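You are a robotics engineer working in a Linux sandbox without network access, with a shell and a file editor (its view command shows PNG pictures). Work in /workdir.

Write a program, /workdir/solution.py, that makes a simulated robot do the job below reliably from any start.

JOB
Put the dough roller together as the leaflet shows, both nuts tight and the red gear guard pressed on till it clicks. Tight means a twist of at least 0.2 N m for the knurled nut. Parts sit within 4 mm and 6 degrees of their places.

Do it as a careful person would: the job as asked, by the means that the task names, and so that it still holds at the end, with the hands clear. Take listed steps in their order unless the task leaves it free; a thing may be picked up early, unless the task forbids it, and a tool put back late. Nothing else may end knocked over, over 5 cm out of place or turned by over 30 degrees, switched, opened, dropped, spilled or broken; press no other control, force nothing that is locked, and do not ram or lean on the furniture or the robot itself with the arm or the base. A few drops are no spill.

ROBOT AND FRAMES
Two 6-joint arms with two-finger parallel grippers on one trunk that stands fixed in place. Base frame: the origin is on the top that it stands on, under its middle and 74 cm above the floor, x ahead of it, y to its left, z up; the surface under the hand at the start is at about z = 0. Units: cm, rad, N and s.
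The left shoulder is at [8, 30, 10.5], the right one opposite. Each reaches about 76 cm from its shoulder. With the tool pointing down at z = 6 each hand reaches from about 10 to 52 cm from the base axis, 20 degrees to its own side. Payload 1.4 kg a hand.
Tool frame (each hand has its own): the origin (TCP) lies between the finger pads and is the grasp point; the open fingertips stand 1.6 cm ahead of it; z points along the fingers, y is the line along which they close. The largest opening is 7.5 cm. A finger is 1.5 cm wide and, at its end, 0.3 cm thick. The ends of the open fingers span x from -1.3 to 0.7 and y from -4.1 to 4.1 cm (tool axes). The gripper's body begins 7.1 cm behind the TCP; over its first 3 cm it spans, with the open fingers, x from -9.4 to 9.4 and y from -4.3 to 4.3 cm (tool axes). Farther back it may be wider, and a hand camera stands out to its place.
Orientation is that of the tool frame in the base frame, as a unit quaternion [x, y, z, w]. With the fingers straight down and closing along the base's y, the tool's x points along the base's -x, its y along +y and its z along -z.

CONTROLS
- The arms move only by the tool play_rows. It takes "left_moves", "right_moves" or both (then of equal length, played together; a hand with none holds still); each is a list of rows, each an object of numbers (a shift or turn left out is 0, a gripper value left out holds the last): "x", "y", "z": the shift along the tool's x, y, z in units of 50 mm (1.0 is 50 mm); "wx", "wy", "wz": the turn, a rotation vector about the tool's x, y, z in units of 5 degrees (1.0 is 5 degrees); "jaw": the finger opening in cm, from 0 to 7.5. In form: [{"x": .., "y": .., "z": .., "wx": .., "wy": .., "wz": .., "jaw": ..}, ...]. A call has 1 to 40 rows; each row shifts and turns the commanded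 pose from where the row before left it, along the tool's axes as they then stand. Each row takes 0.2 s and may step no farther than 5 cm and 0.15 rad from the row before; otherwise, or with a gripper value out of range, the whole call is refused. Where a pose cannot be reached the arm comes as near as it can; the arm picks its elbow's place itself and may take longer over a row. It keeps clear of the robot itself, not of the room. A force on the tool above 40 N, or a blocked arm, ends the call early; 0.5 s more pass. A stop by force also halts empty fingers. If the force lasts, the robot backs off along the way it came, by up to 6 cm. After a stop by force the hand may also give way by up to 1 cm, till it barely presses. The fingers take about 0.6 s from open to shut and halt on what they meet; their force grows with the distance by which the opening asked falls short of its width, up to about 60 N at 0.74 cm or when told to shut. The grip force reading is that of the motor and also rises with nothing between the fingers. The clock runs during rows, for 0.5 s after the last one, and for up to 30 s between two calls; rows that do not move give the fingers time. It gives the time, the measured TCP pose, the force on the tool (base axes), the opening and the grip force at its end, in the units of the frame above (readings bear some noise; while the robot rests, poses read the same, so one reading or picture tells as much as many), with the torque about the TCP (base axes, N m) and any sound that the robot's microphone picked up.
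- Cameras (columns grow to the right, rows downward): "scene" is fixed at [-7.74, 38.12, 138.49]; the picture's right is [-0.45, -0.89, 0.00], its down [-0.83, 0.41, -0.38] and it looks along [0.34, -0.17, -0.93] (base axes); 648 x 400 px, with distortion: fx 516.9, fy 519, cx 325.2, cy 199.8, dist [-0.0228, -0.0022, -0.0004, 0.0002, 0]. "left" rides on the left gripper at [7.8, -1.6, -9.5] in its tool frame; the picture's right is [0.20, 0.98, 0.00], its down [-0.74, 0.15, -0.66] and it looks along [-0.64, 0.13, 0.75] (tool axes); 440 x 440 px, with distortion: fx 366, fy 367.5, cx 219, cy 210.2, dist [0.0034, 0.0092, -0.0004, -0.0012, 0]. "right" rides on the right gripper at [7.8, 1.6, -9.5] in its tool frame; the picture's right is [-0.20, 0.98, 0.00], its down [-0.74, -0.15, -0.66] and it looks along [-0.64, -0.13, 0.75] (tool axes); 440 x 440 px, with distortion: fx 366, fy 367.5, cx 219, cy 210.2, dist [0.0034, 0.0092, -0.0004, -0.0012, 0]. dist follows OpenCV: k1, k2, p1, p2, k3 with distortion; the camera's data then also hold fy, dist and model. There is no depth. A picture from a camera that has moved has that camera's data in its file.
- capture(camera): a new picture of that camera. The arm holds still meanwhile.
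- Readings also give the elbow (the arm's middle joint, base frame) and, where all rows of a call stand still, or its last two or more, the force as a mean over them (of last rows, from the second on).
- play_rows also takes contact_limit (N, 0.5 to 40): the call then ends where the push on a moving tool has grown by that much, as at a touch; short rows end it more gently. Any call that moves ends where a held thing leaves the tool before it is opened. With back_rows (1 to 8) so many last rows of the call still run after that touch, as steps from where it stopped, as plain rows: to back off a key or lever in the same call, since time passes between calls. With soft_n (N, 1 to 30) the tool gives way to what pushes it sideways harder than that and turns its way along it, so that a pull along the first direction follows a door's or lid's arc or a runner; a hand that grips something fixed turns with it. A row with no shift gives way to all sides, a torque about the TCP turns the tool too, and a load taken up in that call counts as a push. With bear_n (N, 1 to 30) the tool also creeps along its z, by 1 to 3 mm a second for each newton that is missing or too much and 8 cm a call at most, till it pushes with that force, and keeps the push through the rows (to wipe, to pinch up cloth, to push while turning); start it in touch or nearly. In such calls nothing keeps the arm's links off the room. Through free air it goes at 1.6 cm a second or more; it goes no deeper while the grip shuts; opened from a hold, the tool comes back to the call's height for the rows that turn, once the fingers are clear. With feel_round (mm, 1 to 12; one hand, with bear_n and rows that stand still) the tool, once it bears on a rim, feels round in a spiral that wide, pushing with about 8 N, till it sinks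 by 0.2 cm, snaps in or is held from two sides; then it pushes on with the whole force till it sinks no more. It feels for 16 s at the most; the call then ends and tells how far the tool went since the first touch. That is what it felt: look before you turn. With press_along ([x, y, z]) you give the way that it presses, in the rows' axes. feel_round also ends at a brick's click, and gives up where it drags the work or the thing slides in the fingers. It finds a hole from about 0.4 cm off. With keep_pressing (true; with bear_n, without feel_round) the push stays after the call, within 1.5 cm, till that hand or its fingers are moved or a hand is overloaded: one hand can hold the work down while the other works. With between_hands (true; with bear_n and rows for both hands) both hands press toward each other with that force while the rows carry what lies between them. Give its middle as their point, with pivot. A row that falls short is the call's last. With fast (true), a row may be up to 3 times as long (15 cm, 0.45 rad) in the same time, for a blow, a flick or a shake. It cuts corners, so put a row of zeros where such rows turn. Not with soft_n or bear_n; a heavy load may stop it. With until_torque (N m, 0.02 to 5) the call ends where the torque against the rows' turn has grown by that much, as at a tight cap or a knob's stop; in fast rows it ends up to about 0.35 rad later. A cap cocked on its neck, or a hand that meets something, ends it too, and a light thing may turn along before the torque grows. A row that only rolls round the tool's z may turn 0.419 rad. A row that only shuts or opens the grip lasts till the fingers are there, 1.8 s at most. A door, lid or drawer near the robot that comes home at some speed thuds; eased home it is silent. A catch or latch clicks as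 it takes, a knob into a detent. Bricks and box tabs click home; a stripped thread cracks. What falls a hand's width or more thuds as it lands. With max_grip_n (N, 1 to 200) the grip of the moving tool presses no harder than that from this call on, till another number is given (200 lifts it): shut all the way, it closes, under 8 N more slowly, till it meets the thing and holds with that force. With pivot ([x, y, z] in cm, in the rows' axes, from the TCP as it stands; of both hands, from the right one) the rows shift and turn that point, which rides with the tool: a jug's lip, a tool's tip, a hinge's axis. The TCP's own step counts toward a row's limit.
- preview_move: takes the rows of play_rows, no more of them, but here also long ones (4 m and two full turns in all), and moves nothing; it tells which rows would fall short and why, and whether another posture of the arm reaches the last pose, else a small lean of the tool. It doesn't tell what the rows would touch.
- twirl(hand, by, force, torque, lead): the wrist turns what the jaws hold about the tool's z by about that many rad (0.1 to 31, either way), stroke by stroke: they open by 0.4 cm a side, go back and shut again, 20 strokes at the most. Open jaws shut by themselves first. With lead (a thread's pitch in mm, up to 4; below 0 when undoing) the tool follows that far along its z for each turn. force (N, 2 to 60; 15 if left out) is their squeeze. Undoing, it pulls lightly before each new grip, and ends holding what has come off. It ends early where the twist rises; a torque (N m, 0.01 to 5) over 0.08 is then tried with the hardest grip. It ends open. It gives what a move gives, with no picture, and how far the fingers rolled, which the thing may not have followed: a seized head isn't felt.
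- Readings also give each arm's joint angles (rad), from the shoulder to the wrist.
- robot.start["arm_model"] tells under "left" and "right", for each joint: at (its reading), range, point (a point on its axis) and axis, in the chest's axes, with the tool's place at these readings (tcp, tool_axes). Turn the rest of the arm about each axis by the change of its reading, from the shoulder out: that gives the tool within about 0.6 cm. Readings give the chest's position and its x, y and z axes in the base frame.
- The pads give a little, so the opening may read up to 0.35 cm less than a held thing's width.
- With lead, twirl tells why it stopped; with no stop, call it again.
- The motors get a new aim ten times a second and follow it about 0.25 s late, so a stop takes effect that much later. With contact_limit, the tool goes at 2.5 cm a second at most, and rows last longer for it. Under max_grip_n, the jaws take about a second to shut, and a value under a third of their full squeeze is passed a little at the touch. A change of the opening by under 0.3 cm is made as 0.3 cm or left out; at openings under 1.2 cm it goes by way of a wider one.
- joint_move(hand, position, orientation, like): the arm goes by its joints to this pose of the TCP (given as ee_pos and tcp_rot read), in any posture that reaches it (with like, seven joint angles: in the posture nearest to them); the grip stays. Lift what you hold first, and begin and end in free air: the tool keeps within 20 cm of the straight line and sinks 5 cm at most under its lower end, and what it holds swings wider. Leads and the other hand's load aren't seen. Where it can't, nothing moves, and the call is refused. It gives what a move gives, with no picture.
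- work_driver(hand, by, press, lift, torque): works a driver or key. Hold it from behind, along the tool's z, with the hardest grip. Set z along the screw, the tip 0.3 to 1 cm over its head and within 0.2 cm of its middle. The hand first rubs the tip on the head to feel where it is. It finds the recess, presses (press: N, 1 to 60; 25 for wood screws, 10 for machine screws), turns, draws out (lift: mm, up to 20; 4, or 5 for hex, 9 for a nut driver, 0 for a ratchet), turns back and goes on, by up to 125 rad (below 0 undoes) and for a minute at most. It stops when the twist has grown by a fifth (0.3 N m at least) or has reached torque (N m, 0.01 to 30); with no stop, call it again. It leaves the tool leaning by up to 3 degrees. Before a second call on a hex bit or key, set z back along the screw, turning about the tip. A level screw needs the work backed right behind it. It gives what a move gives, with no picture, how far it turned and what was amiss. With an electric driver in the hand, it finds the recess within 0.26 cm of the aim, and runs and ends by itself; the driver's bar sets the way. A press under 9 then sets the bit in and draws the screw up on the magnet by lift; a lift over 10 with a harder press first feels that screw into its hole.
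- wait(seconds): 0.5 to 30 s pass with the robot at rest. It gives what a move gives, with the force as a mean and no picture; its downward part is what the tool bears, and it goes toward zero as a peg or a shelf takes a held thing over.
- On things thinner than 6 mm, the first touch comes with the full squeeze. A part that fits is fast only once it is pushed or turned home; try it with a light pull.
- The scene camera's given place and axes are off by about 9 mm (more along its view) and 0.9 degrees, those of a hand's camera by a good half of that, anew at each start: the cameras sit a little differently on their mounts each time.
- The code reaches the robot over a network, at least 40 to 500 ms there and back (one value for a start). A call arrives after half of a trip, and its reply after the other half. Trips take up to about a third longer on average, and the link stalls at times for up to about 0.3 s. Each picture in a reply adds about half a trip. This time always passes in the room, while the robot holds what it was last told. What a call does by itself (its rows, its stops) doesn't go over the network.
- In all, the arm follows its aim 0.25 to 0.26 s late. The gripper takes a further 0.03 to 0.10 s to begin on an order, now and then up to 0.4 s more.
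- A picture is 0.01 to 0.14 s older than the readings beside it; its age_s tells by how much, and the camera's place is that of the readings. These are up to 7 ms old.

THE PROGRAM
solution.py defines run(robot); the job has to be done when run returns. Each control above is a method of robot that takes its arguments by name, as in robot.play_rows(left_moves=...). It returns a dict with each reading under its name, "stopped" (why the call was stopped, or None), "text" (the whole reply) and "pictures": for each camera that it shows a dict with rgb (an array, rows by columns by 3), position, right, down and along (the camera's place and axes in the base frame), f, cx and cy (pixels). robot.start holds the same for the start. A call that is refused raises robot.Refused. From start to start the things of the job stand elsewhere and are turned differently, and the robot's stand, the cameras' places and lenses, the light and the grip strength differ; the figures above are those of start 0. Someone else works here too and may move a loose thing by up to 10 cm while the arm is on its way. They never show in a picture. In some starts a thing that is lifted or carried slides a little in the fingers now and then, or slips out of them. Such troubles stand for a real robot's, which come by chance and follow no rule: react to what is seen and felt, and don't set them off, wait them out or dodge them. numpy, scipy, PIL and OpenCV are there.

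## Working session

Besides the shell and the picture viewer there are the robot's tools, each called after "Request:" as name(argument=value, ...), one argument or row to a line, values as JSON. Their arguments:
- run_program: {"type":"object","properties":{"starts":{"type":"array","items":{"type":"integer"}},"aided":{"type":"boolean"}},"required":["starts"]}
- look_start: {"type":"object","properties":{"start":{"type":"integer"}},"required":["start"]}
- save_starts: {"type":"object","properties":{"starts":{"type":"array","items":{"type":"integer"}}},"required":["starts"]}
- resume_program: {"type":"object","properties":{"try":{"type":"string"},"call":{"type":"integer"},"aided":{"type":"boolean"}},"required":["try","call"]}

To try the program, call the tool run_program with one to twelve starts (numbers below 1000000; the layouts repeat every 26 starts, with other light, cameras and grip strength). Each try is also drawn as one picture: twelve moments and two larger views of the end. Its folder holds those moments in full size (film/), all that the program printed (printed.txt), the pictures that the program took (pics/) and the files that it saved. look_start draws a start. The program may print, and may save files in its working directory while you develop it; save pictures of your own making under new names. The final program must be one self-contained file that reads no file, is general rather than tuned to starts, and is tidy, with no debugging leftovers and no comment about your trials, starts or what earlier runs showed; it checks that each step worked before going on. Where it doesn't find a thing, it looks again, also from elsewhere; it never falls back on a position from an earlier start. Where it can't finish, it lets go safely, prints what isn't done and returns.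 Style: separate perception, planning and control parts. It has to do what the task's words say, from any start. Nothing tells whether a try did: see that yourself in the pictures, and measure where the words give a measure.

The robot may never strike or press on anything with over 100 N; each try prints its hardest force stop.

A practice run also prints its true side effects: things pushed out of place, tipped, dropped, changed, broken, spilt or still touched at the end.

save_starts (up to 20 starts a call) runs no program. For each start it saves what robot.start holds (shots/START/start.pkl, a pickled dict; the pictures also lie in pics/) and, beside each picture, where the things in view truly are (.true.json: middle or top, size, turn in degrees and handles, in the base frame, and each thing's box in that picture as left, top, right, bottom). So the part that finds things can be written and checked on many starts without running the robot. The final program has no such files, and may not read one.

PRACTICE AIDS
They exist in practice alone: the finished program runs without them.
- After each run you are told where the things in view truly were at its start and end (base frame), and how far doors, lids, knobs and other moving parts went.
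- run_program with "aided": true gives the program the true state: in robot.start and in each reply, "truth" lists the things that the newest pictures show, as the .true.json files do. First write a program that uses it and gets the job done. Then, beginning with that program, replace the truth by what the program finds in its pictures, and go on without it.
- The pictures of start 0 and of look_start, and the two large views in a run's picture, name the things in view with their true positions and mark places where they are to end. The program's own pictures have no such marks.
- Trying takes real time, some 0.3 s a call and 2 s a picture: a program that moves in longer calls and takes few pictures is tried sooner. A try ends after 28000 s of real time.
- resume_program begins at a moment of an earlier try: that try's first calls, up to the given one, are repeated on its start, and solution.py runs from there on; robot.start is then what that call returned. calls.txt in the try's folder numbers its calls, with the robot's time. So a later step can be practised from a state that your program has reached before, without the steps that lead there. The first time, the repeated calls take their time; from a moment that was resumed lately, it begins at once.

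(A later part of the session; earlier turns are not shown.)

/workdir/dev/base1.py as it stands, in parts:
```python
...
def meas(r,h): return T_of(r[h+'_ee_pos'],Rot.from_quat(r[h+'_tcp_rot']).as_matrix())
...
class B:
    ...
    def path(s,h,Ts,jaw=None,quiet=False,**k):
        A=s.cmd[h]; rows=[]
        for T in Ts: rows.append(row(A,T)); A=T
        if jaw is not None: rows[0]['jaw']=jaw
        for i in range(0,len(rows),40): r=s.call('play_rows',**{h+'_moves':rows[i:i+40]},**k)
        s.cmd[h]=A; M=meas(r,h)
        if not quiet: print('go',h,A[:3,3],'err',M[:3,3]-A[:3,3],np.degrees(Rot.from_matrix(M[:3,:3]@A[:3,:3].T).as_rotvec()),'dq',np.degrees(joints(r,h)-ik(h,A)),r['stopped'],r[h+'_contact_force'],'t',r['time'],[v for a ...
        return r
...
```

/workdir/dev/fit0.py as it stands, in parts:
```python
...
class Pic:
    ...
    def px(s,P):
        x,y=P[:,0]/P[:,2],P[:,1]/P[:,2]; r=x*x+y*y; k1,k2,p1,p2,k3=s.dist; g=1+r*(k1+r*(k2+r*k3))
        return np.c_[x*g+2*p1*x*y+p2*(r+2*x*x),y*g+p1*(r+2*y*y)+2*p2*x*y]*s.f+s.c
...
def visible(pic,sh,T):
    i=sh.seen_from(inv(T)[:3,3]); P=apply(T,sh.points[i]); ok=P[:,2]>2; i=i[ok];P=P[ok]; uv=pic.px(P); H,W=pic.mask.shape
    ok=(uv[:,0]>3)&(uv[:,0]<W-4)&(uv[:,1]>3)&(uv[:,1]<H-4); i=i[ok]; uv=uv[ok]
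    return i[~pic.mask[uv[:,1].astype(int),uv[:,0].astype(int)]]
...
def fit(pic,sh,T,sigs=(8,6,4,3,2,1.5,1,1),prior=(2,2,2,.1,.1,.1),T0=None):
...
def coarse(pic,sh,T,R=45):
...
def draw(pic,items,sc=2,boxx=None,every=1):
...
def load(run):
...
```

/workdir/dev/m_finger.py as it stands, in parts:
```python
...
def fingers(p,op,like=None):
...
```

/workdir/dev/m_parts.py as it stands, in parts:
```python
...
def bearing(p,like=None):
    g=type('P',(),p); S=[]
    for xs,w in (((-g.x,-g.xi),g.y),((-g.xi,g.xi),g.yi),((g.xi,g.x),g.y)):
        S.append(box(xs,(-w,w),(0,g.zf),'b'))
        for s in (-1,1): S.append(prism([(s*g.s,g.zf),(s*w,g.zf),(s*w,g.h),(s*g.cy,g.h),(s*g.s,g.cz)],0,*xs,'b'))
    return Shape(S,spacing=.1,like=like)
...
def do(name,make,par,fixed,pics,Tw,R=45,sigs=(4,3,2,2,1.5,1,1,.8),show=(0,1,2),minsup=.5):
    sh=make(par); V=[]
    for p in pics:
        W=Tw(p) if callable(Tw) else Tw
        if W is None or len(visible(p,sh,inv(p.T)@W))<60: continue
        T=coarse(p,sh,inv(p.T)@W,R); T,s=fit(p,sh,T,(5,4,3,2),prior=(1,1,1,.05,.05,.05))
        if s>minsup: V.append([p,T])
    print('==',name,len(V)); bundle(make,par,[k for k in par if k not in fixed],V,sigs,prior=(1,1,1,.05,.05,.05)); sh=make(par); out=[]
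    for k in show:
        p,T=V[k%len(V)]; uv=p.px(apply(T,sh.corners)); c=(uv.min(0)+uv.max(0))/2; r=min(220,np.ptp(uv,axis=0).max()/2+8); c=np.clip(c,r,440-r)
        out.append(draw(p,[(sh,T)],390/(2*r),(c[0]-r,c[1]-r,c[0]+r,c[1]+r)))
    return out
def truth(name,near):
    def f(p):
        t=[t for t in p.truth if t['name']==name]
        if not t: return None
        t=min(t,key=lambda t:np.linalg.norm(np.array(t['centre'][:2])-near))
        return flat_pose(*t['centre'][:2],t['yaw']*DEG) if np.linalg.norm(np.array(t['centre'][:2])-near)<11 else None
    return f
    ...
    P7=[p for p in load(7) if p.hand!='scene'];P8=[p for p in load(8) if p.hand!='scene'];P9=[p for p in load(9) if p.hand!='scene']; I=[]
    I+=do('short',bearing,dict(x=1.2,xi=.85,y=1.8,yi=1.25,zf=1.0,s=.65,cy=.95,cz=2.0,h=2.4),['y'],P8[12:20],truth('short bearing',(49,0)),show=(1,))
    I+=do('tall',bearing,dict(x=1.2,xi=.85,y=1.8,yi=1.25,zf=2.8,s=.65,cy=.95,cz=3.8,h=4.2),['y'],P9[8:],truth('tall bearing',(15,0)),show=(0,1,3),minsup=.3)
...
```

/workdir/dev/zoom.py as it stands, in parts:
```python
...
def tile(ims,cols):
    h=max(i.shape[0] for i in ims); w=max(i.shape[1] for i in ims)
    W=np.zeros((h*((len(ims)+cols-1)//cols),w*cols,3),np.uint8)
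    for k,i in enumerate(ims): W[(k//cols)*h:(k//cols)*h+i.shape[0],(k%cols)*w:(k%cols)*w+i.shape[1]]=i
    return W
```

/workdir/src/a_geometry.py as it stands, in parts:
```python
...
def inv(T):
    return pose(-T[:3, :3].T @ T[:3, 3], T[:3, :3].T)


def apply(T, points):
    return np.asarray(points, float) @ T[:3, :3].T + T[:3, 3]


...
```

View /workdir/start0/pics/000_scene.png

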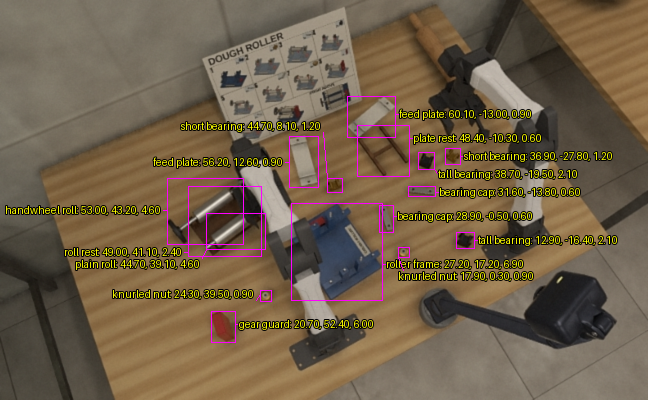

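```bash
cd /workdir && cat dev/m_finger.py dev/m_frame.py dev/zoom.py dev/mont.py; cat exp/e4.py; python -c "
import json;print(json.dumps(json.load(open('shots/21/pics/000_scene.true.json')))[:3500])"; ls shots/21 shots/21/pics
```

```text
from fit0 import *
import base1
Z=[1.6,0.5,-0.8,-2,-3.2,-4.4,-5.5]; N=len(Z)
PG={'z0':1.6}
for k,z in enumerate(Z):
    PG[f'a{k}']=float(np.interp(-z,[-1.6,.6,3,5.4],[-.6,-2.3,-4.5,-8.5])); PG[f't{k}']=float(np.interp(-z,[-1.6,.6,3,5.4],[.3,.7,1.6,2.5])); PG[f'i{k}']=0.0
PG.update(b0=.5,b1=.6,lean=0.0)
def fingers(p,op,like=None):
    S=[]
    for s in (-1,1):
        R=[]
        for k in range(N):
            b=p['b0']+(p['b1']-p['b0'])*k/(N-1); z=p['z0'] if k==0 else Z[k]; y=op/2
            R.append(ring([(p[f'a{k}'],s*(y+p[f'i{k}'])),(b,s*(y+p[f'i{k}'])),(b,s*(y+p[f't{k}'])),(p[f'a{k}'],s*(y+p[f't{k}']))],2,z))
        S+=[Solid(a,b,'hand') for a,b in zip(R,R[1:])]
    return Shape(S,spacing=0.12,like=like)
def outline(p,sh,T):
    i=visible(p,sh,T); P=apply(T,sh.points[i]); uv=p.px(P); t=unit(p.px(P+0.01*sh.tangents[i]@T[:3,:3].T)-uv); n=np.c_[-t[:,1],t[:,0]]
    eye=inv(T)[:3,3]; miss=np.zeros(len(i),bool)
    for s in (-1,1): miss|=sh.cast(eye,p.ray(uv+s*1.0*n)@T[:3,:3])[1]<0
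    return i[miss&(uv[:,1]<345)&(sh.points[i,2]>-4.6)]
if __name__=='__main__':
    G=[]
    P=load(8)[:12]
    for h in ('left','right'):
        ps=[p for p in P if p.hand==h]; G.append([[(p,p.read[h+'_opening']) for p in ps if p.read[h+'_opening']>1],inv(ps[0].T)@base1.meas(ps[0].read,h),1])
    for s in range(40):
        st=pickle.load(open(f'../shots/{s}/start.pkl','rb'))
        for h in ('left','right'):
            p=Pic(st['pictures'][h]); G.append([[(p,st[h+'_opening'])],inv(p.T)@base1.meas(st,h),1])
    for p in load(9)[:6]: G.append([[(p,p.read['left_opening'])],inv(p.T)@base1.meas(p.read,'left'),0])
    for g in G:
        for p,_ in g[0]: p.mask[:]=False
        g.append(g[1].copy()); p,op=g[0][-1]; sh=fingers(PG,op)
        if g[2]:
            g[1]=coarse(p,sh,g[1],22)
        else: g[1]=coarse(p,sh,g[1],25)
    par=dict(PG); free=[k for k in PG if k not in('lean','i0')]
    for sig in (10,7,5,3,2,1.5,1,1):
        cache={}
        def get(op):
            op=round(op,1)
            if op not in cache:
                sh=fingers(par,op); cache[op]=(sh,np.stack([(fingers({**par,k:par[k]+1e-4},op,sh).points-sh.points)/1e-4 for k in free],-1))
            return cache[op]
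        m=len(free); A=np.eye(m)/0.3**2; b=np.array([PG[k]-par[k] for k in free])/0.3**2; back=[]
        for vs,T,own,T0 in G:
          for it in range(3):
            # prior in camera axes about the camera
            C=inv(T); e=step_to(inv(T0),C); Ad=np.zeros((6,6))
            for j in range(6): d=np.zeros(6); d[j]=1e-5; Ad[:,j]=(step_to(inv(T0),inv(nudged(T,d)))-e)/1e-5
            Lm=np.diag(1/np.array([.3,.3,.3,.006,.006,.006] if own else [1,1,1,.06,.06,.06])**2)
            H=Ad.T@Lm@Ad; g=-Ad.T@Lm@e; Cc=np.zeros((6,m)); App=np.zeros((m,m)); bp=np.zeros(m)
            for p,op in vs:
                sh,dP=get(op); i=outline(p,sh,T); uv,n,d,w=measure(p,sh,T,i,sig); J=jac(p,sh,T,i,n); Jp=np.einsum('nk,nkm->nm',J[:,:3],dP[i]); W=w/sig**2/(10 if len(vs)==1 and own else 2)
                H+=J.T@(J*W[:,None]); Cc+=J.T@(Jp*W[:,None]); g+=J.T@(W*d); App+=Jp.T@(Jp*W[:,None]); bp+=Jp.T@(W*d)
            Hi=np.linalg.inv(H)
            if it<2: T=nudged(T,Hi@g)
          A+=App-Cc.T@Hi@Cc; b+=bp-Cc.T@Hi@g; back.append((T,Hi,Cc,g,w.mean()))
        x=np.linalg.solve(A,b)
        for k,v in zip(free,x): par[k]+=v
        for gr,(T,Hi,Cc,g,_) in zip(G,back): gr[1]=nudged(T,Hi@(g-Cc@x))
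    print({k:round(float(v),3) for k,v in par.items()}); sup=np.array([b[4] for b in back]); print(sup.round(2))
    E=np.array([step_to(inv(g[3]),inv(g[1])) for g in G if g[2]]); E[:,3:]/=DEG; print(E.mean(0),E.std(0),np.abs(E).max(0))
    pickle.dump((par,[inv(g[1]) for g in G]),open('/tmp/fing.pkl','wb'))
    ims=[]
    for g,k in ((G[0],1),(G[1],3),(G[7],0)):
        p,op=g[0][k]; ims.append(draw(p,[(fingers(par,op),g[1])],1.4,(0,100,440,440)))
    cv2.imwrite('/tmp/a.png',tile(ims,3))
from fit0 import *
def frame(p,like=None):
    g=type('P',(),p); o=lambda x0,x1,y,c:[(x0+c,-y),(x1-c,-y),(x1,c-y),(x1,y-c),(x1-c,y),(x0+c,y),(x0,y-c),(x0,c-y)]
    S=[box((g.x0,g.x1),(-g.y1,g.y1),(0,g.zb),'blue'),box((g.rx0,g.rx1),(-g.ry,g.ry),(g.zb,g.rz),'red')]
    for s in (-1,1):
        xs=(s*g.xu-g.t,s*g.xu+g.t)
        S+=[box(xs,(-g.w,g.w),(g.zb,g.zs),'blue'),box(xs,(-g.w,-g.s),(g.zs,g.zt),'blue'),box(xs,(g.s,g.w),(g.zs,g.zt),'blue'),
            prism([(-g.w,g.f0),(-g.w,g.fz),(-g.fy,g.fz),(-g.fy,g.f1)],0,*xs,'blue'),prism([(g.w,g.f0),(g.w,g.bz),(g.by,g.bz),(g.by,g.f1)],0,*xs,'blue'),
            rod((s*g.xu,-g.sy),g.sr,2,g.zt,g.sz,'steel',sides=12),rod((s*g.xu,g.py),g.pr,2,g.zt,g.pz,'steel',sides=12),
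            rod((s*g.xu,-g.fpy),g.qr,2,g.fz,g.fpz,'steel',sides=12),rod((s*g.xu,g.bpy),g.qr,2,g.bz,g.bpz,'steel',sides=12)]
    return Shape(S,[ring([(g.lx0,g.ly0),(g.lx1,g.ly0),(g.lx1,g.ly1),(g.lx0,g.ly1)],2,g.zb)],0.25,like)
PF=dict(x0=-10,x1=12.5,y1=8,zb=1.4,rx0=8.8,rx1=10.8,ry=2.2,rz=3,xu=6.8,t=0.8,w=3.6,s=1.3,zs=4.4,zt=11,f0=4.4,fz=7.4,fy=8.8,f1=6.8,bz=7.4,by=8.8,sy=2.5,sr=.3,sz=13.8,py=2.5,pr=.3,pz=11.9,fpy=6.3,qr=.3,fpz=8.6,bpy=6.3,bpz=8.6,lx0=-5,lx1=5,ly0=-7.3,ly1=-5.2)
if __name__=='__main__':
    pics=[p for p in load(6) if p.hand!='scene']+load(7)[:9]
    F=flat_pose(27.2,17.2,6*DEG)@pose((-1.25,0,0)); sh=frame(PF); V=[]
    for p in pics:
        T=coarse(p,sh,inv(p.T)@F); T,s=fit(p,sh,T,sigs=(10,8,6,5)); V.append([p,T])
    free=[k for k in PF if k not in ('by','fy')]
    bundle(frame,PF,free,V,(6,5,4,3,3,2,2,1.5))
    sh=frame(PF)
    for v in V:
        T=coarse(v[0],sh,inv(v[0].T)@F); T,s=fit(v[0],sh,T); T2,s2=fit(v[0],sh,v[1],sigs=(2,1,1))
        v[1]=T if s>s2 else T2
    bundle(frame,PF,free,V,(2,1.5,1,1,.8)); sh=frame(PF)
    pickle.dump((PF,[T for p,T in V]),open('/tmp/frame.pkl','wb'))
    cv2.imwrite('/tmp/a.png',tile([draw(p,[(sh,T)],2,(0,0,440,300)) for p,T in (V[0],V[8],V[5],V[13])],2))
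import sys,cv2,numpy as np
def zoom(f,box,sc,grid=20):
    im=cv2.imread(f); x0,y0,x1,y1=box
    c=cv2.resize(im[y0:y1,x0:x1],None,fx=sc,fy=sc,interpolation=cv2.INTER_CUBIC)
    c=(255*(c/255.)**0.75).astype(np.uint8)
    for x in range((x0//grid+1)*grid,x1,grid):
        X=int((x-x0+.5)*sc); cv2.line(c,(X,0),(X,6),(0,255,255)); cv2.putText(c,str(x),(X-12,18),0,0.4,(0,255,255))
    for y in range((y0//grid+1)*grid,y1,grid):
        Y=int((y-y0+.5)*sc); cv2.line(c,(0,Y),(6,Y),(0,255,255)); cv2.putText(c,str(y),(8,Y+4),0,0.4,(0,255,255))
    return c
def tile(ims,cols):
    h=max(i.shape[0] for i in ims); w=max(i.shape[1] for i in ims)
    W=np.zeros((h*((len(ims)+cols-1)//cols),w*cols,3),np.uint8)
    for k,i in enumerate(ims): W[(k//cols)*h:(k//cols)*h+i.shape[0],(k%cols)*w:(k%cols)*w+i.shape[1]]=i
    return W
import sys,glob
from PIL import Image
# mont.py out cols scale files...
out,cols,sc=sys.argv[1],int(sys.argv[2]),float(sys.argv[3]); fs=sys.argv[4:]
ims=[Image.open(f).convert('RGB') for f in fs]
ims=[(i.rotate(180) if i.size==(440,440) else i) for i in ims]
ims=[i.resize((int(i.width*sc),int(i.height*sc)),Image.LANCZOS) for i in ims]
w=max(i.width for i in ims);h=max(i.height for i in ims)
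W=Image.new('RGB',(w*cols,h*((len(ims)+cols-1)//cols)))
for k,i in enumerate(ims): W.paste(i,((k%cols)*w,(k//cols)*h))
W.save(out)
def run(robot):
    b=B(robot); th=robot.start['truth']
    def find(n):
        return [t for t in th if t['name']==n]
    try:
        for h in ('left','right'):
            b.goj(h,T_of([38,-30*SG[h],24],down(0,30)),quiet=True)
        for h in ('left','right'):
            b.goj(h,T_of([22,-48*SG[h],15],down(-50*SG[h],0)),quiet=True)
            for j in (6,4.5,3,1.5,0,7.5):
                b.call('play_rows',**{h+'_moves':[{'jaw':j},{},{}]}); b.cap(h); print(h,j,b.last[h+'_opening'],b.last[h+'_grasp_force'])
            b.goj(h,T_of([20,-55*SG[h],24],down(-60*SG[h],30)),quiet=True)
        th=b.cap('scene')['truth']
        h='right'; b.goj(h,T_of([38,-30*SG[h],24],down(0,30)),quiet=True)
        for n in ('short bearing','tall bearing','knurled nut'):
            t=min(find(n),key=lambda t:abs(np.hypot(t['centre'][0]-6,t['centre'][1]+30)-30))
            az0=np.degrees(np.arctan2(t['centre'][1]+30,t['centre'][0]-6))
            for az,el,d,roll,T in views(b,h,t['centre'],[u for u in th if u is not t],az0+np.array([-90,-45,0,45,90]),(25,55),(18,19.5),off=(0,5)):
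                if safe_go(b,h,T,[u for u in th if u is not t]): b.cap(h); print(h,len(LOG),n,az,el,d,roll)
        b.goj(h,T_of([38,-30*SG[h],24],down(0,30)),quiet=True)
        b.goj(h,T_of([38,-14,30],down(75,55)),quiet=True)
        h='left'; b.goj(h,T_of([38,-30*SG[h],24],down(0,30)),quiet=True)
        for yaw in (-90,-45,0,45,80):
            b.goj(h,T_of([38,12,22],down(-30,25)@Rz(np.radians(yaw))),quiet=True); b.cap('right')
        t=find('gear guard')[0]; az0=np.degrees(np.arctan2(t['centre'][1]-30,t['centre'][0]-6))
        for az,el,d,roll,T in views(b,h,t['centre'],th,az0+np.array([-80,-40,0,40,80]),(15,40),(21,24),off=(0,5)):
            if safe_go(b,h,T,th): b.cap(h); print(h,len(LOG),n,az,el,d,roll)
    finally: dump()
{"time_s": 0.0, "things": [{"name": "roller frame", "centre": [29.5, 5.1, 6.9], "size": [22.5, 17.6, 13.8], "yaw": -33.0, "tilt": 0, "foot_top_z": [0.0, 13.8], "box": [289, 196, 371, 294]}, {"name": "short bearing", "centre": [49.0, 0.4, 1.2], "size": [2.4, 3.6, 2.4], "yaw": 172.0, "tilt": 0, "foot_top_z": [0.0, 2.4], "box": [288, 160, 305, 177]}, {"name": "tall bearing", "centre": [34.1, -46.6, 2.1], "size": [2.4, 3.6, 4.2], "yaw": 151.0, "tilt": 0, "foot_top_z": [0.0, 4.2], "box": [473, 100, 489, 115]}, {"name": "bearing cap", "centre": [23.2, -15.8, 0.6], "size": [1.8, 7.6, 1.2], "yaw": -175.0, "tilt": 0, "foot_top_z": [0.0, 1.2], "box": [400, 201, 428, 227]}, {"name": "short bearing", "centre": [23.0, -23.6, 1.2], "size": [2.4, 3.6, 2.4], "yaw": 123.0, "tilt": 0, "foot_top_z": [0.0, 2.4], "box": [430, 187, 449, 204]}, {"name": "tall bearing", "centre": [13.4, -34.3, 2.1], "size": [2.4, 3.6, 4.2], "yaw": 5.0, "tilt": 0, "foot_top_z": [0.0, 4.2], "box": [489, 190, 505, 211]}, {"name": "plain roll", "centre": [36.6, 30.9, 4.6], "size": [19.1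, 4.1, 4.1], "yaw": -88.0, "tilt": 11, "foot_top_z": [2.2, 7.0], "box": [203, 250, 257, 298]}, {"name": "handwheel roll", "centre": [45.5, 33.4, 4.6], "size": [23.6, 8.0, 8.0], "yaw": -88.0, "tilt": 11, "foot_top_z": [-0.1, 9.3], "box": [134, 220, 234, 304]}, {"name": "feed plate", "centre": [31.2, -22.7, 2.1], "size": [16.0, 5.0, 1.8], "yaw": -76.0, "tilt": 0, "foot_top_z": [1.2, 3.0], "box": [388, 141, 443, 201]}, {"name": "feed plate", "centre": [52.8, -29.2, 1.7], "size": [16.0, 5.0, 1.8], "yaw": -67.0, "tilt": 6, "foot_top_z": [0.0, 3.4], "box": [359, 63, 399, 121]}, {"name": "knurled nut", "centre": [54.6, 11.6, 0.9], "size": [2.7, 2.7, 1.7], "yaw": 48.0, "tilt": 0, "foot_top_z": [0.0, 1.7], "box": [240, 171, 252, 183]}, {"name": "knurled nut", "centre": [22.6, 23.9, 0.9], "size": [2.7, 2.7, 1.7], "yaw": 73.0, "tilt": 0, "foot_top_z": [0.0, 1.7], "box": [274, 310, 286, 323]}, {"name": "gear guard", "centre": [35.6, 47.6, 6.0], "size": [2.5, 5.6, 11.9], "yaw": 32.0, "tilt": 0, "foot_top_z": [0.0, 11.9], "box": [134, 318, 175, 350]}, {"name": "roll rest", "centre": [41.2, 32.1, 2.4], "size": [17.0, 12.0, 4.8], "yaw": -88.0, "tilt": 0, "foot_top_z": [0.0, 4.8], "box": [194, 230, 251, 299]}, {"name": "plate rest", "centre": [54.0, -20.5, 0.6], "size": [9.0, 14.4, 1.2], "yaw": -111.0, "tilt": 0, "foot_top_z": [0.0, 1.2], "box": [328, 77, 377, 138]}, {"name": "rolling pin", "centre": [66.6, -53.0, 2.8], "size": [42.0, 5.5, 5.5], "yaw": 0.0, "tilt": 0, "foot_top_z": [0.0, 5.5], "handles": [[49.6, -53.0, 2.8], [83.6, -53.0, 2.8]], "box": [402, -5, 457, 26]}]}
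shots/21:
pics
start.pkl

shots/21/pics:
000_left.json
000_left.png
000_left.true.json
000_right.json
000_right.png
000_right.true.json
000_scene.json
000_scene.png
000_scene.true.json
```

```bash
cd /workdir/dev && sed -i "s/truth('short bearing',(49,0))/truth('short bearing',(23,-23.6))/" m_parts.py && cat ../runs/008*/printed.txt | tail -40 | cut -c1-150 && time python m_parts.py
```

```text
left 6 6.0 0.0
left 4.5 4.51 0.0
left 3 2.99 0.1
left 1.5 1.5 0.0
left 0 0.0 41.1
left 7.5 7.5 0.1
right 6 6.0 0.1
right 4.5 4.51 0.1
right 3 2.99 0.1
right 1.5 1.5 0.1
right 0 0.0 40.9
right 7.5 7.43 0.1
right 36 short bearing -69.37012005387382 55 18 -20
right 38 short bearing -24.370120053873823 25 19.5 0
right 40 short bearing -24.370120053873823 55 18 0
right 42 short bearing 20.629879946126177 25 19.5 0
right 44 short bearing 20.629879946126177 55 18 0
right 46 short bearing 65.62987994612618 25 19.5 0
right 48 short bearing 65.62987994612618 55 18 0
right 50 short bearing 110.62987994612618 55 19.5 0
right 52 tall bearing -120.5723568749784 25 18 0
right 54 tall bearing -120.5723568749784 55 18 0
right 56 tall bearing -75.5723568749784 25 18 0
right 58 tall bearing -75.5723568749784 55 18 0
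right 60 tall bearing -30.5723568749784 25 18 0
right 62 tall bearing -30.5723568749784 55 18 0
right 64 tall bearing 14.4276431250216 25 18 0
right 66 tall bearing 14.4276431250216 55 18 0
right 68 tall bearing 59.4276431250216 25 18 10
right 70 tall bearing 59.4276431250216 55 18 0
no path
left 86 knurled nut -49.2645122980799 40 21 0
left 88 knurled nut -9.2645122980799 15 21 0
left 90 knurled nut -9.2645122980799 40 21 0
left 92 knurled nut 30.7354877019201 15 21 0
left 94 knurled nut 30.7354877019201 40 21 0
left 96 knurled nut 70.7354877019201 40 21 0
left 99 knurled nut 110.7354877019201 40 24 0
== short 0
x=1.200(0.500) xi=0.850(0.500) yi=1.250(0.500) zf=1.000(0.500) s=0.650(0.500) cy=0.950(0.500) cz=2.000(0.500) h=2.400(0.500)
support []Traceback (most recent call last):
  File "/workdir/dev/m_parts.py", line 49, in <module>
    I+=do('short',bearing,dict(x=1.2,xi=.85,y=1.8,yi=1.25,zf=1.0,s=.65,cy=.95,cz=2.0,h=2.4),['y'],P8[12:20],truth('short bearing',(23,-23.6)),show=(1,))
       ~~^^^^^^^^^^^^^^^^^^^^^^^^^^^^^^^^^^^^^^^^^^^^^^^^^^^^^^^^^^^^^^^^^^^^^^^^^^^^^^^^^^^^^^^^^^^^^^^^^^^^^^^^^^^^^^^^^^^^^^^^^^^^^^^^^^^^^^^^^^^^^^^
  File "/workdir/dev/m_parts.py", line 37, in do
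    p,T=V[k%len(V)]; uv=p.px(apply(T,sh.corners)); c=(uv.min(0)+uv.max(0))/2; r=min(220,np.ptp(uv,axis=0).max()/2+8); c=np.clip(c,r,440-r)
          ~^~~~~~~
ZeroDivisionError: integer modulo by zero

real	0m7.381s
user	0m6.676s
sys	0m1.048s
```

```bash
cd /workdir/dev && cat > /tmp/t.py <<'E'
import sys; sys.path.insert(0,'/workdir/dev')
from m_parts import *
P8=[p for p in load(8) if p.hand!='scene']
sh=bearing(dict(x=1.2,xi=.85,y=1.8,yi=1.25,zf=1.0,s=.65,cy=.95,cz=2.0,h=2.4))
I=[]
for p in P8[12:20]:
    W=truth('short bearing',(23,-23.6))(p); print(p.hand,p.mask.mean(),None if W is None else len(visible(p,sh,inv(p.T)@W)),[(t['name'],t['centre']) for t in p.truth if 'bear' in t['name']])
    im=draw(p,[(sh,inv(p.T)@W)] if W is not None else [],1); im[p.mask]//=2; I.append(im)
cv2.imwrite('/tmp/a.png',tile(I,4))
E
python /tmp/t.py
```

```text
right 0.7842768595041323 0 [('short bearing', [49.0, 0.4, 1.2]), ('tall bearing', [34.1, -46.6, 2.1]), ('bearing cap', [23.2, -15.8, 0.6]), ('short bearing', [23.0, -23.6, 1.2]), ('tall bearing', [13.4, -34.3, 2.1]), ('bearing cap', [30.3, -19.7, 0.6])]
right 0.7842768595041323 0 [('short bearing', [49.0, 0.4, 1.2]), ('tall bearing', [34.1, -46.6, 2.1]), ('bearing cap', [23.2, -15.8, 0.6]), ('short bearing', [23.0, -23.6, 1.2]), ('tall bearing', [13.4, -34.3, 2.1]), ('bearing cap', [30.3, -19.7, 0.6])]
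right 0.7842768595041323 0 [('short bearing', [49.0, 0.4, 1.2]), ('tall bearing', [34.1, -46.6, 2.1]), ('bearing cap', [23.2, -15.8, 0.6]), ('short bearing', [23.0, -23.6, 1.2]), ('tall bearing', [13.4, -34.3, 2.1]), ('bearing cap', [30.3, -19.7, 0.6])]
right 0.7842768595041323 0 [('short bearing', [49.0, 0.4, 1.2]), ('tall bearing', [34.1, -46.6, 2.1]), ('bearing cap', [23.2, -15.8, 0.6]), ('short bearing', [23.0, -23.6, 1.2]), ('tall bearing', [13.4, -34.3, 2.1]), ('bearing cap', [30.3, -19.7, 0.6])]
right 0.7842768595041323 0 [('short bearing', [49.0, 0.4, 1.2]), ('tall bearing', [34.1, -46.6, 2.1]), ('bearing cap', [23.2, -15.8, 0.6]), ('short bearing', [23.0, -23.6, 1.2]), ('tall bearing', [13.4, -34.3, 2.1]), ('bearing cap', [30.3, -19.7, 0.6])]
right 0.7842768595041323 0 [('short bearing', [49.0, 0.4, 1.2]), ('tall bearing', [34.1, -46.6, 2.1]), ('bearing cap', [23.2, -15.8, 0.6]), ('short bearing', [23.0, -23.6, 1.2]), ('tall bearing', [13.4, -34.3, 2.1]), ('bearing cap', [30.3, -19.7, 0.6])]
right 0.7842768595041323 0 [('short bearing', [49.0, 0.4, 1.2]), ('tall bearing', [34.1, -46.6, 2.1]), ('bearing cap', [23.2, -15.8, 0.6]), ('short bearing', [23.0, -23.6, 1.2]), ('tall bearing', [13.4, -34.3, 2.1]), ('bearing cap', [30.3, -19.7, 0.6])]
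right 0.7842768595041323 0 [('short bearing', [49.0, 0.4, 1.2]), ('tall bearing', [34.1, -46.6, 2.1]), ('bearing cap', [23.2, -15.8, 0.6]), ('short bearing', [23.0, -23.6, 1.2]), ('tall bearing', [13.4, -34.3, 2.1])]
```

View /tmp/a.png

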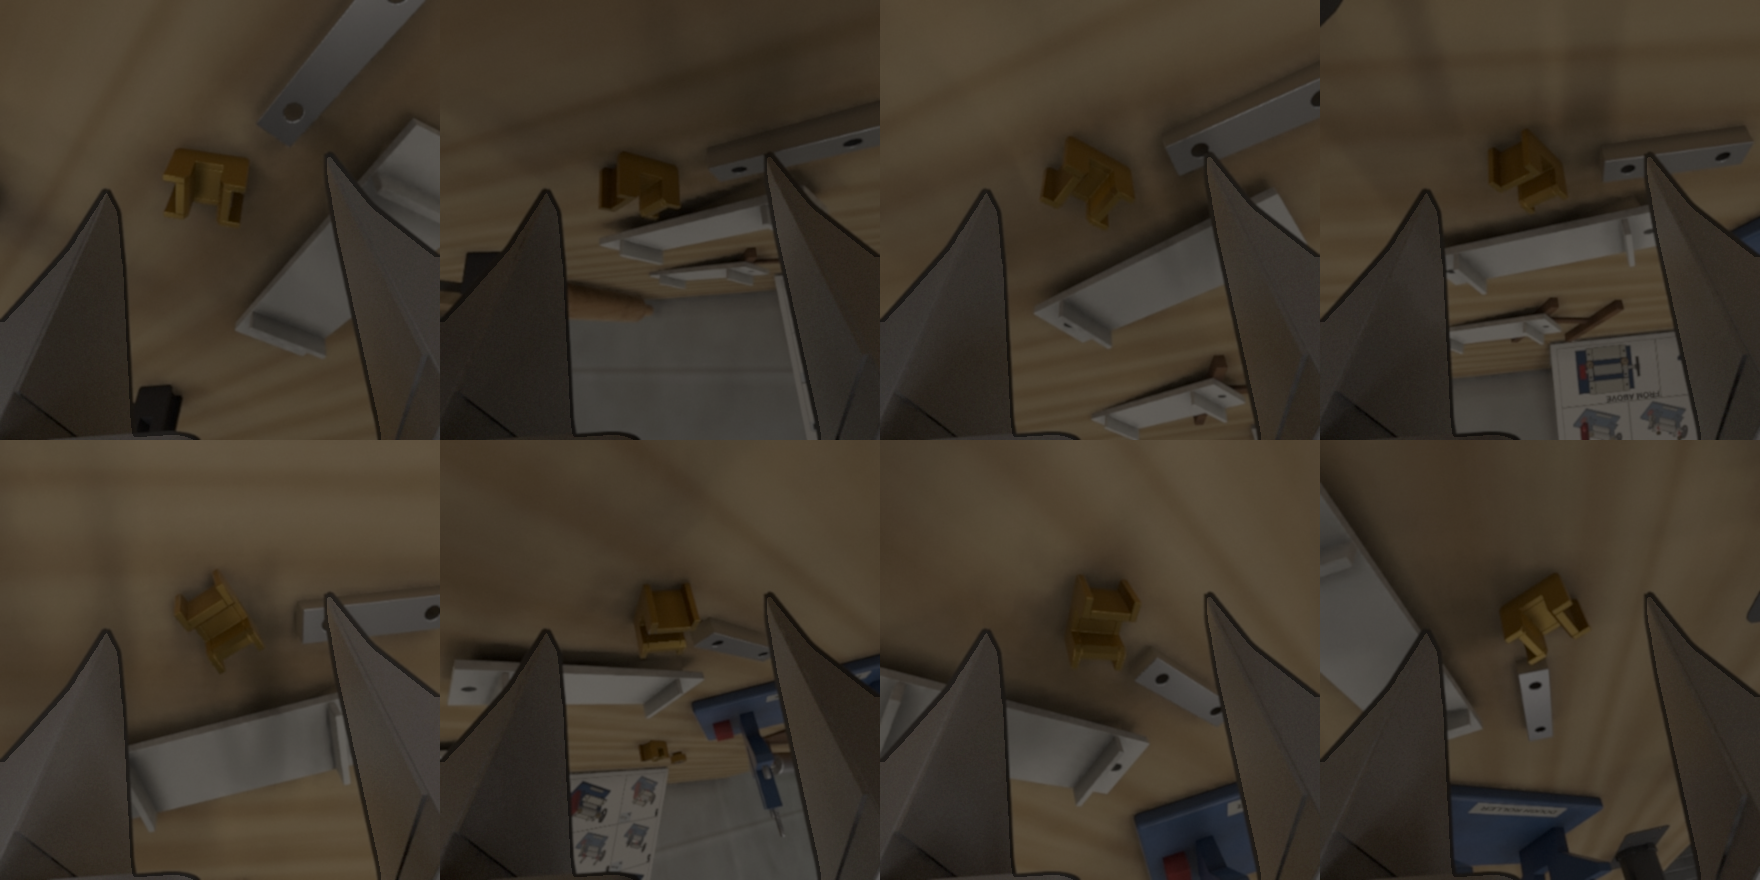

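```bash
cd /workdir/dev && python - <<'E'
s=open('fit0.py').read()
a=s.index("    for h in ('left','right'):\n        ps=[p for p in out if p.hand==h and p.read[h+'_opening']>7.3]"); b=s.index("    return out\ndef bundle")
s=s[:a]+'''    import base1,m_finger
    par=dict(z0=1.642,b0=.662,b1=.69)
    for k,(a,i,t) in enumerate(zip([-.405,-1.473,-2.627,-3.725,-4.803,-6.553,-8.583],[0,0,.063,.142,.214,.299,.225],[.28,.49,.697,1.137,1.651,2.141,2.653])): par.update({f'a{k}':a,f'i{k}':i,f't{k}':t})
    sh=m_finger.fingers(par,7.5)
    for h in ('left','right'):
        p=Pic(L[0][2]['pictures'][h]); T=inv(p.T)@base1.meas(L[0][2],h); T=coarse(p,sh,T,22); T,_=fit(p,sh,T,(5,3,2,1),prior=(.3,.3,.3,.01,.01,.01))
        m=np.zeros((440,440),np.uint8); m[400:]=1
        for so in sh.solids: cv2.fillConvexPoly(m,cv2.convexHull(p.px(apply(T,so.corners)).astype(np.int32)),1)
        for p in out:
            if p.hand==h: p.mask=cv2.dilate(m,np.ones((11,11)))>0
'''+s[b:]
open('fit0.py','w').write(s)
E
time python m_parts.py
```

```text
== short 8
x=1.217(0.005) xi=0.900(0.005) yi=1.237(0.005) zf=0.957(0.014) s=0.681(0.005) cy=0.861(0.006) cz=2.044(0.016) h=2.371(0.014)
support [0.68 0.54 0.55 0.62 0.59 0.58 0.63 0.66]
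== tall 4
x=1.146(0.006) xi=1.135(0.007) yi=1.148(0.007) zf=2.828(0.018) s=0.656(0.008) cy=0.819(0.009) cz=3.903(0.020) h=4.237(0.018)
support [0.61 0.66 0.62 0.6 ]
== cap 6
x=0.861(0.004) h=1.476(0.017) y1=2.522(0.013) y2=-2.507(0.017) r1=0.386(0.008) r2=0.372(0.010)
support [0.68 0.79 0.73 0.74 0.73 0.79]
== plate 5
y=2.456(0.006) t=0.434(0.014) r0=5.437(0.007) r1=5.797(0.007) ry=2.492(0.011) h=1.587(0.020) hx=7.108(0.014) hy=-0.015(0.014) r=0.391(0.009)
support [0.67 0.73 0.79 0.72 0.79]
== nut 8
rb=1.040(0.026) z0=0.736(0.025) z1=1.631(0.034) rt=1.342(0.012) ri=0.810(0.010) rh=0.314(0.011)
support [0.73 0.63 0.62 0.73 0.63 0.41 0.64 0.49]
== guard 7
x=1.266(0.003) y=2.697(0.006) t=0.200(0.020) tt=0.019(0.008) ts=0.014(0.004)
support [0.78 0.78 0.73 0.81 0.77 0.76 0.81]
== rolls 12
bx=9.285(0.036) by=6.472(0.029) bz=0.136(0.016) dy=4.906(0.019) r=2.172(0.009) l=6.193(0.024) ra=0.013(0.005) e0=-9.485(0.042) g0=10.305(0.040) g1=11.375(0.045) rg=2.413(0.012) px=7.304(0.029) pt=0.831(0.008) pi=0.489(0.006) po=0.494(0.007) pz=5.114(0.010) rw=4.312(0.019) w0=-13.834(0.054) w1=-12.635(0.048)
support [0.56 0.58 0.54 0.51 0.57 0.54 0.61 0.58 0.51 0.55 0.56 0.57]
real	0m33.844s
user	0m36.628s
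sys	0m2.007s
```

View /tmp/a.png

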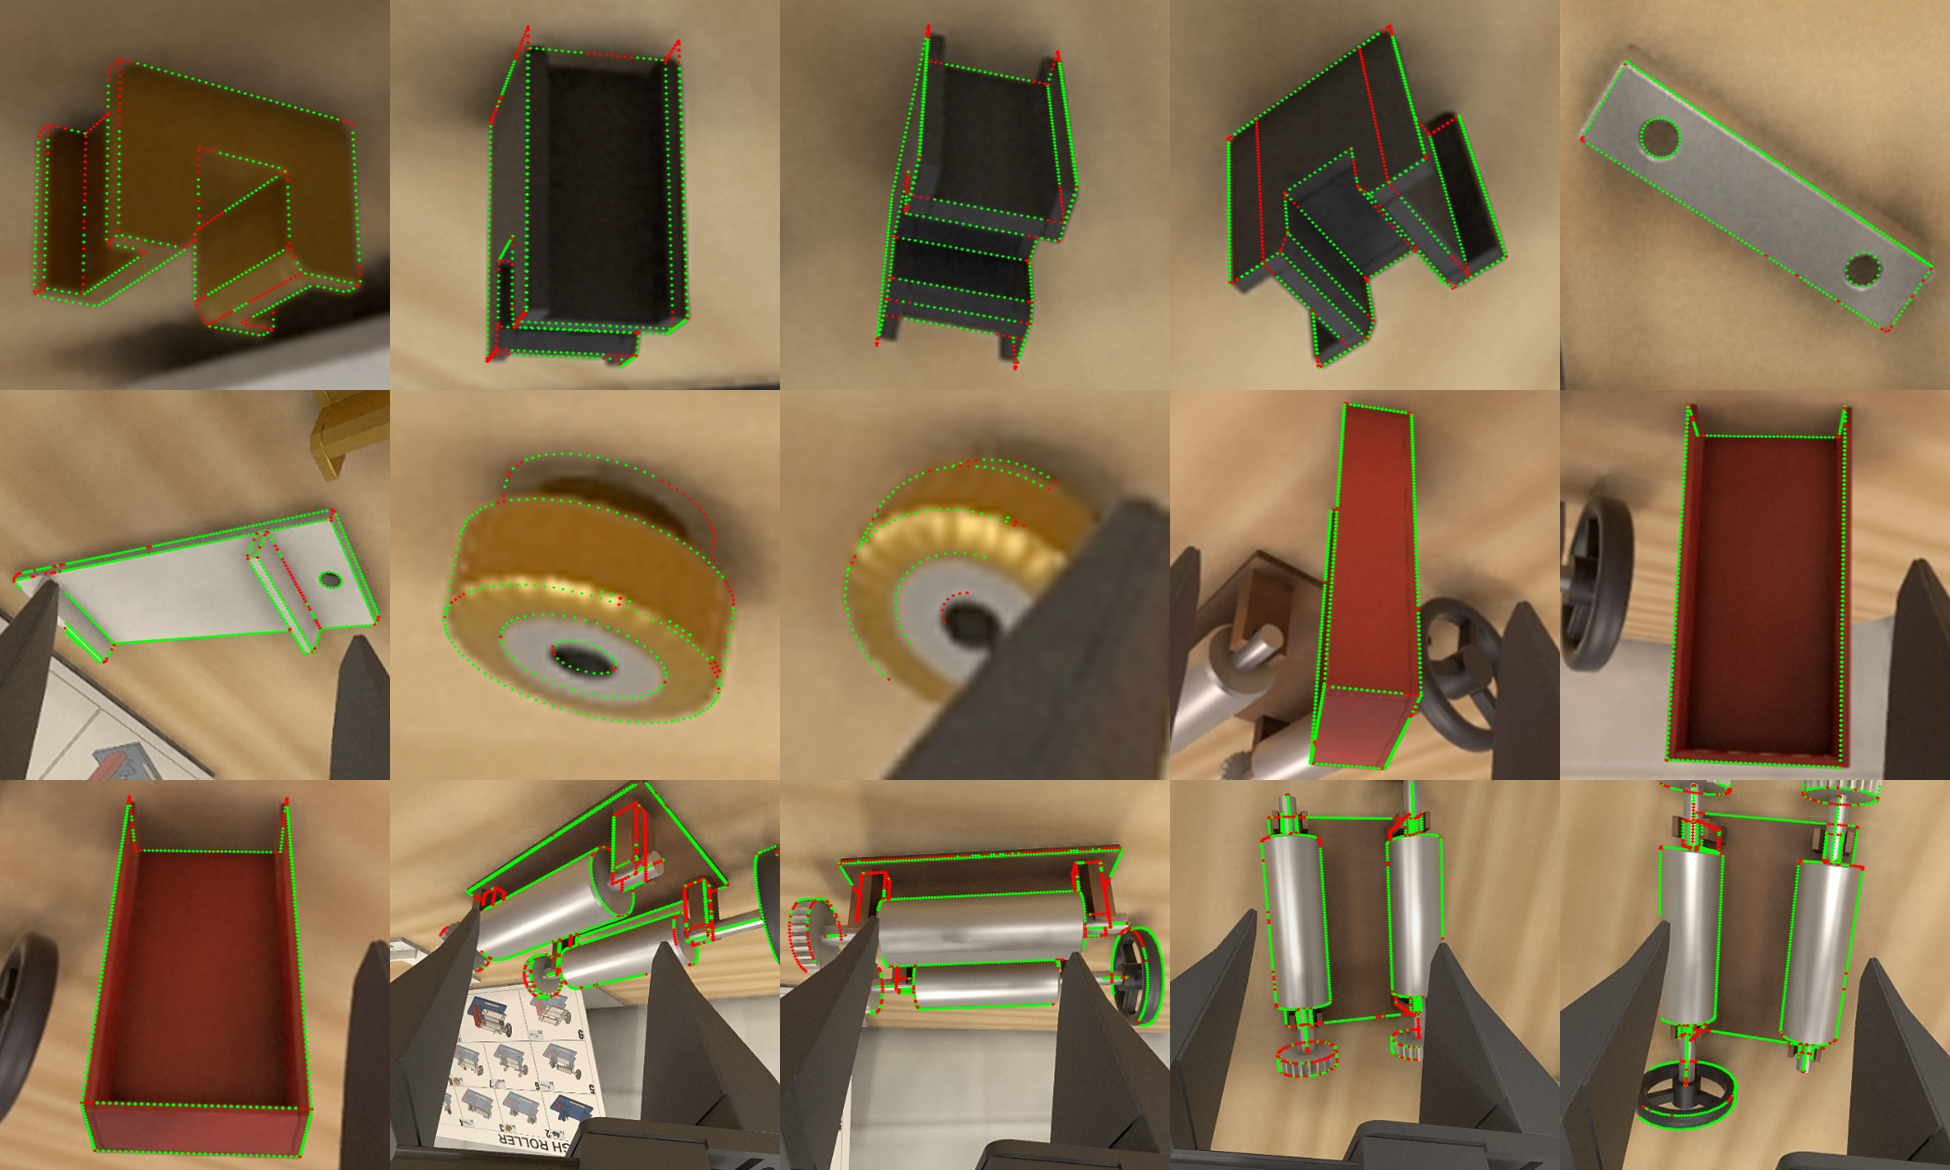

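```bash
cd /workdir
python dev/mont.py /tmp/a.png 3 1 shots/{1,2,4,5,7,9,12,16,19,23,27,33}/pics/000_scene.png; pip list 2>/dev/null | head -30
```

```text
(no output)
```

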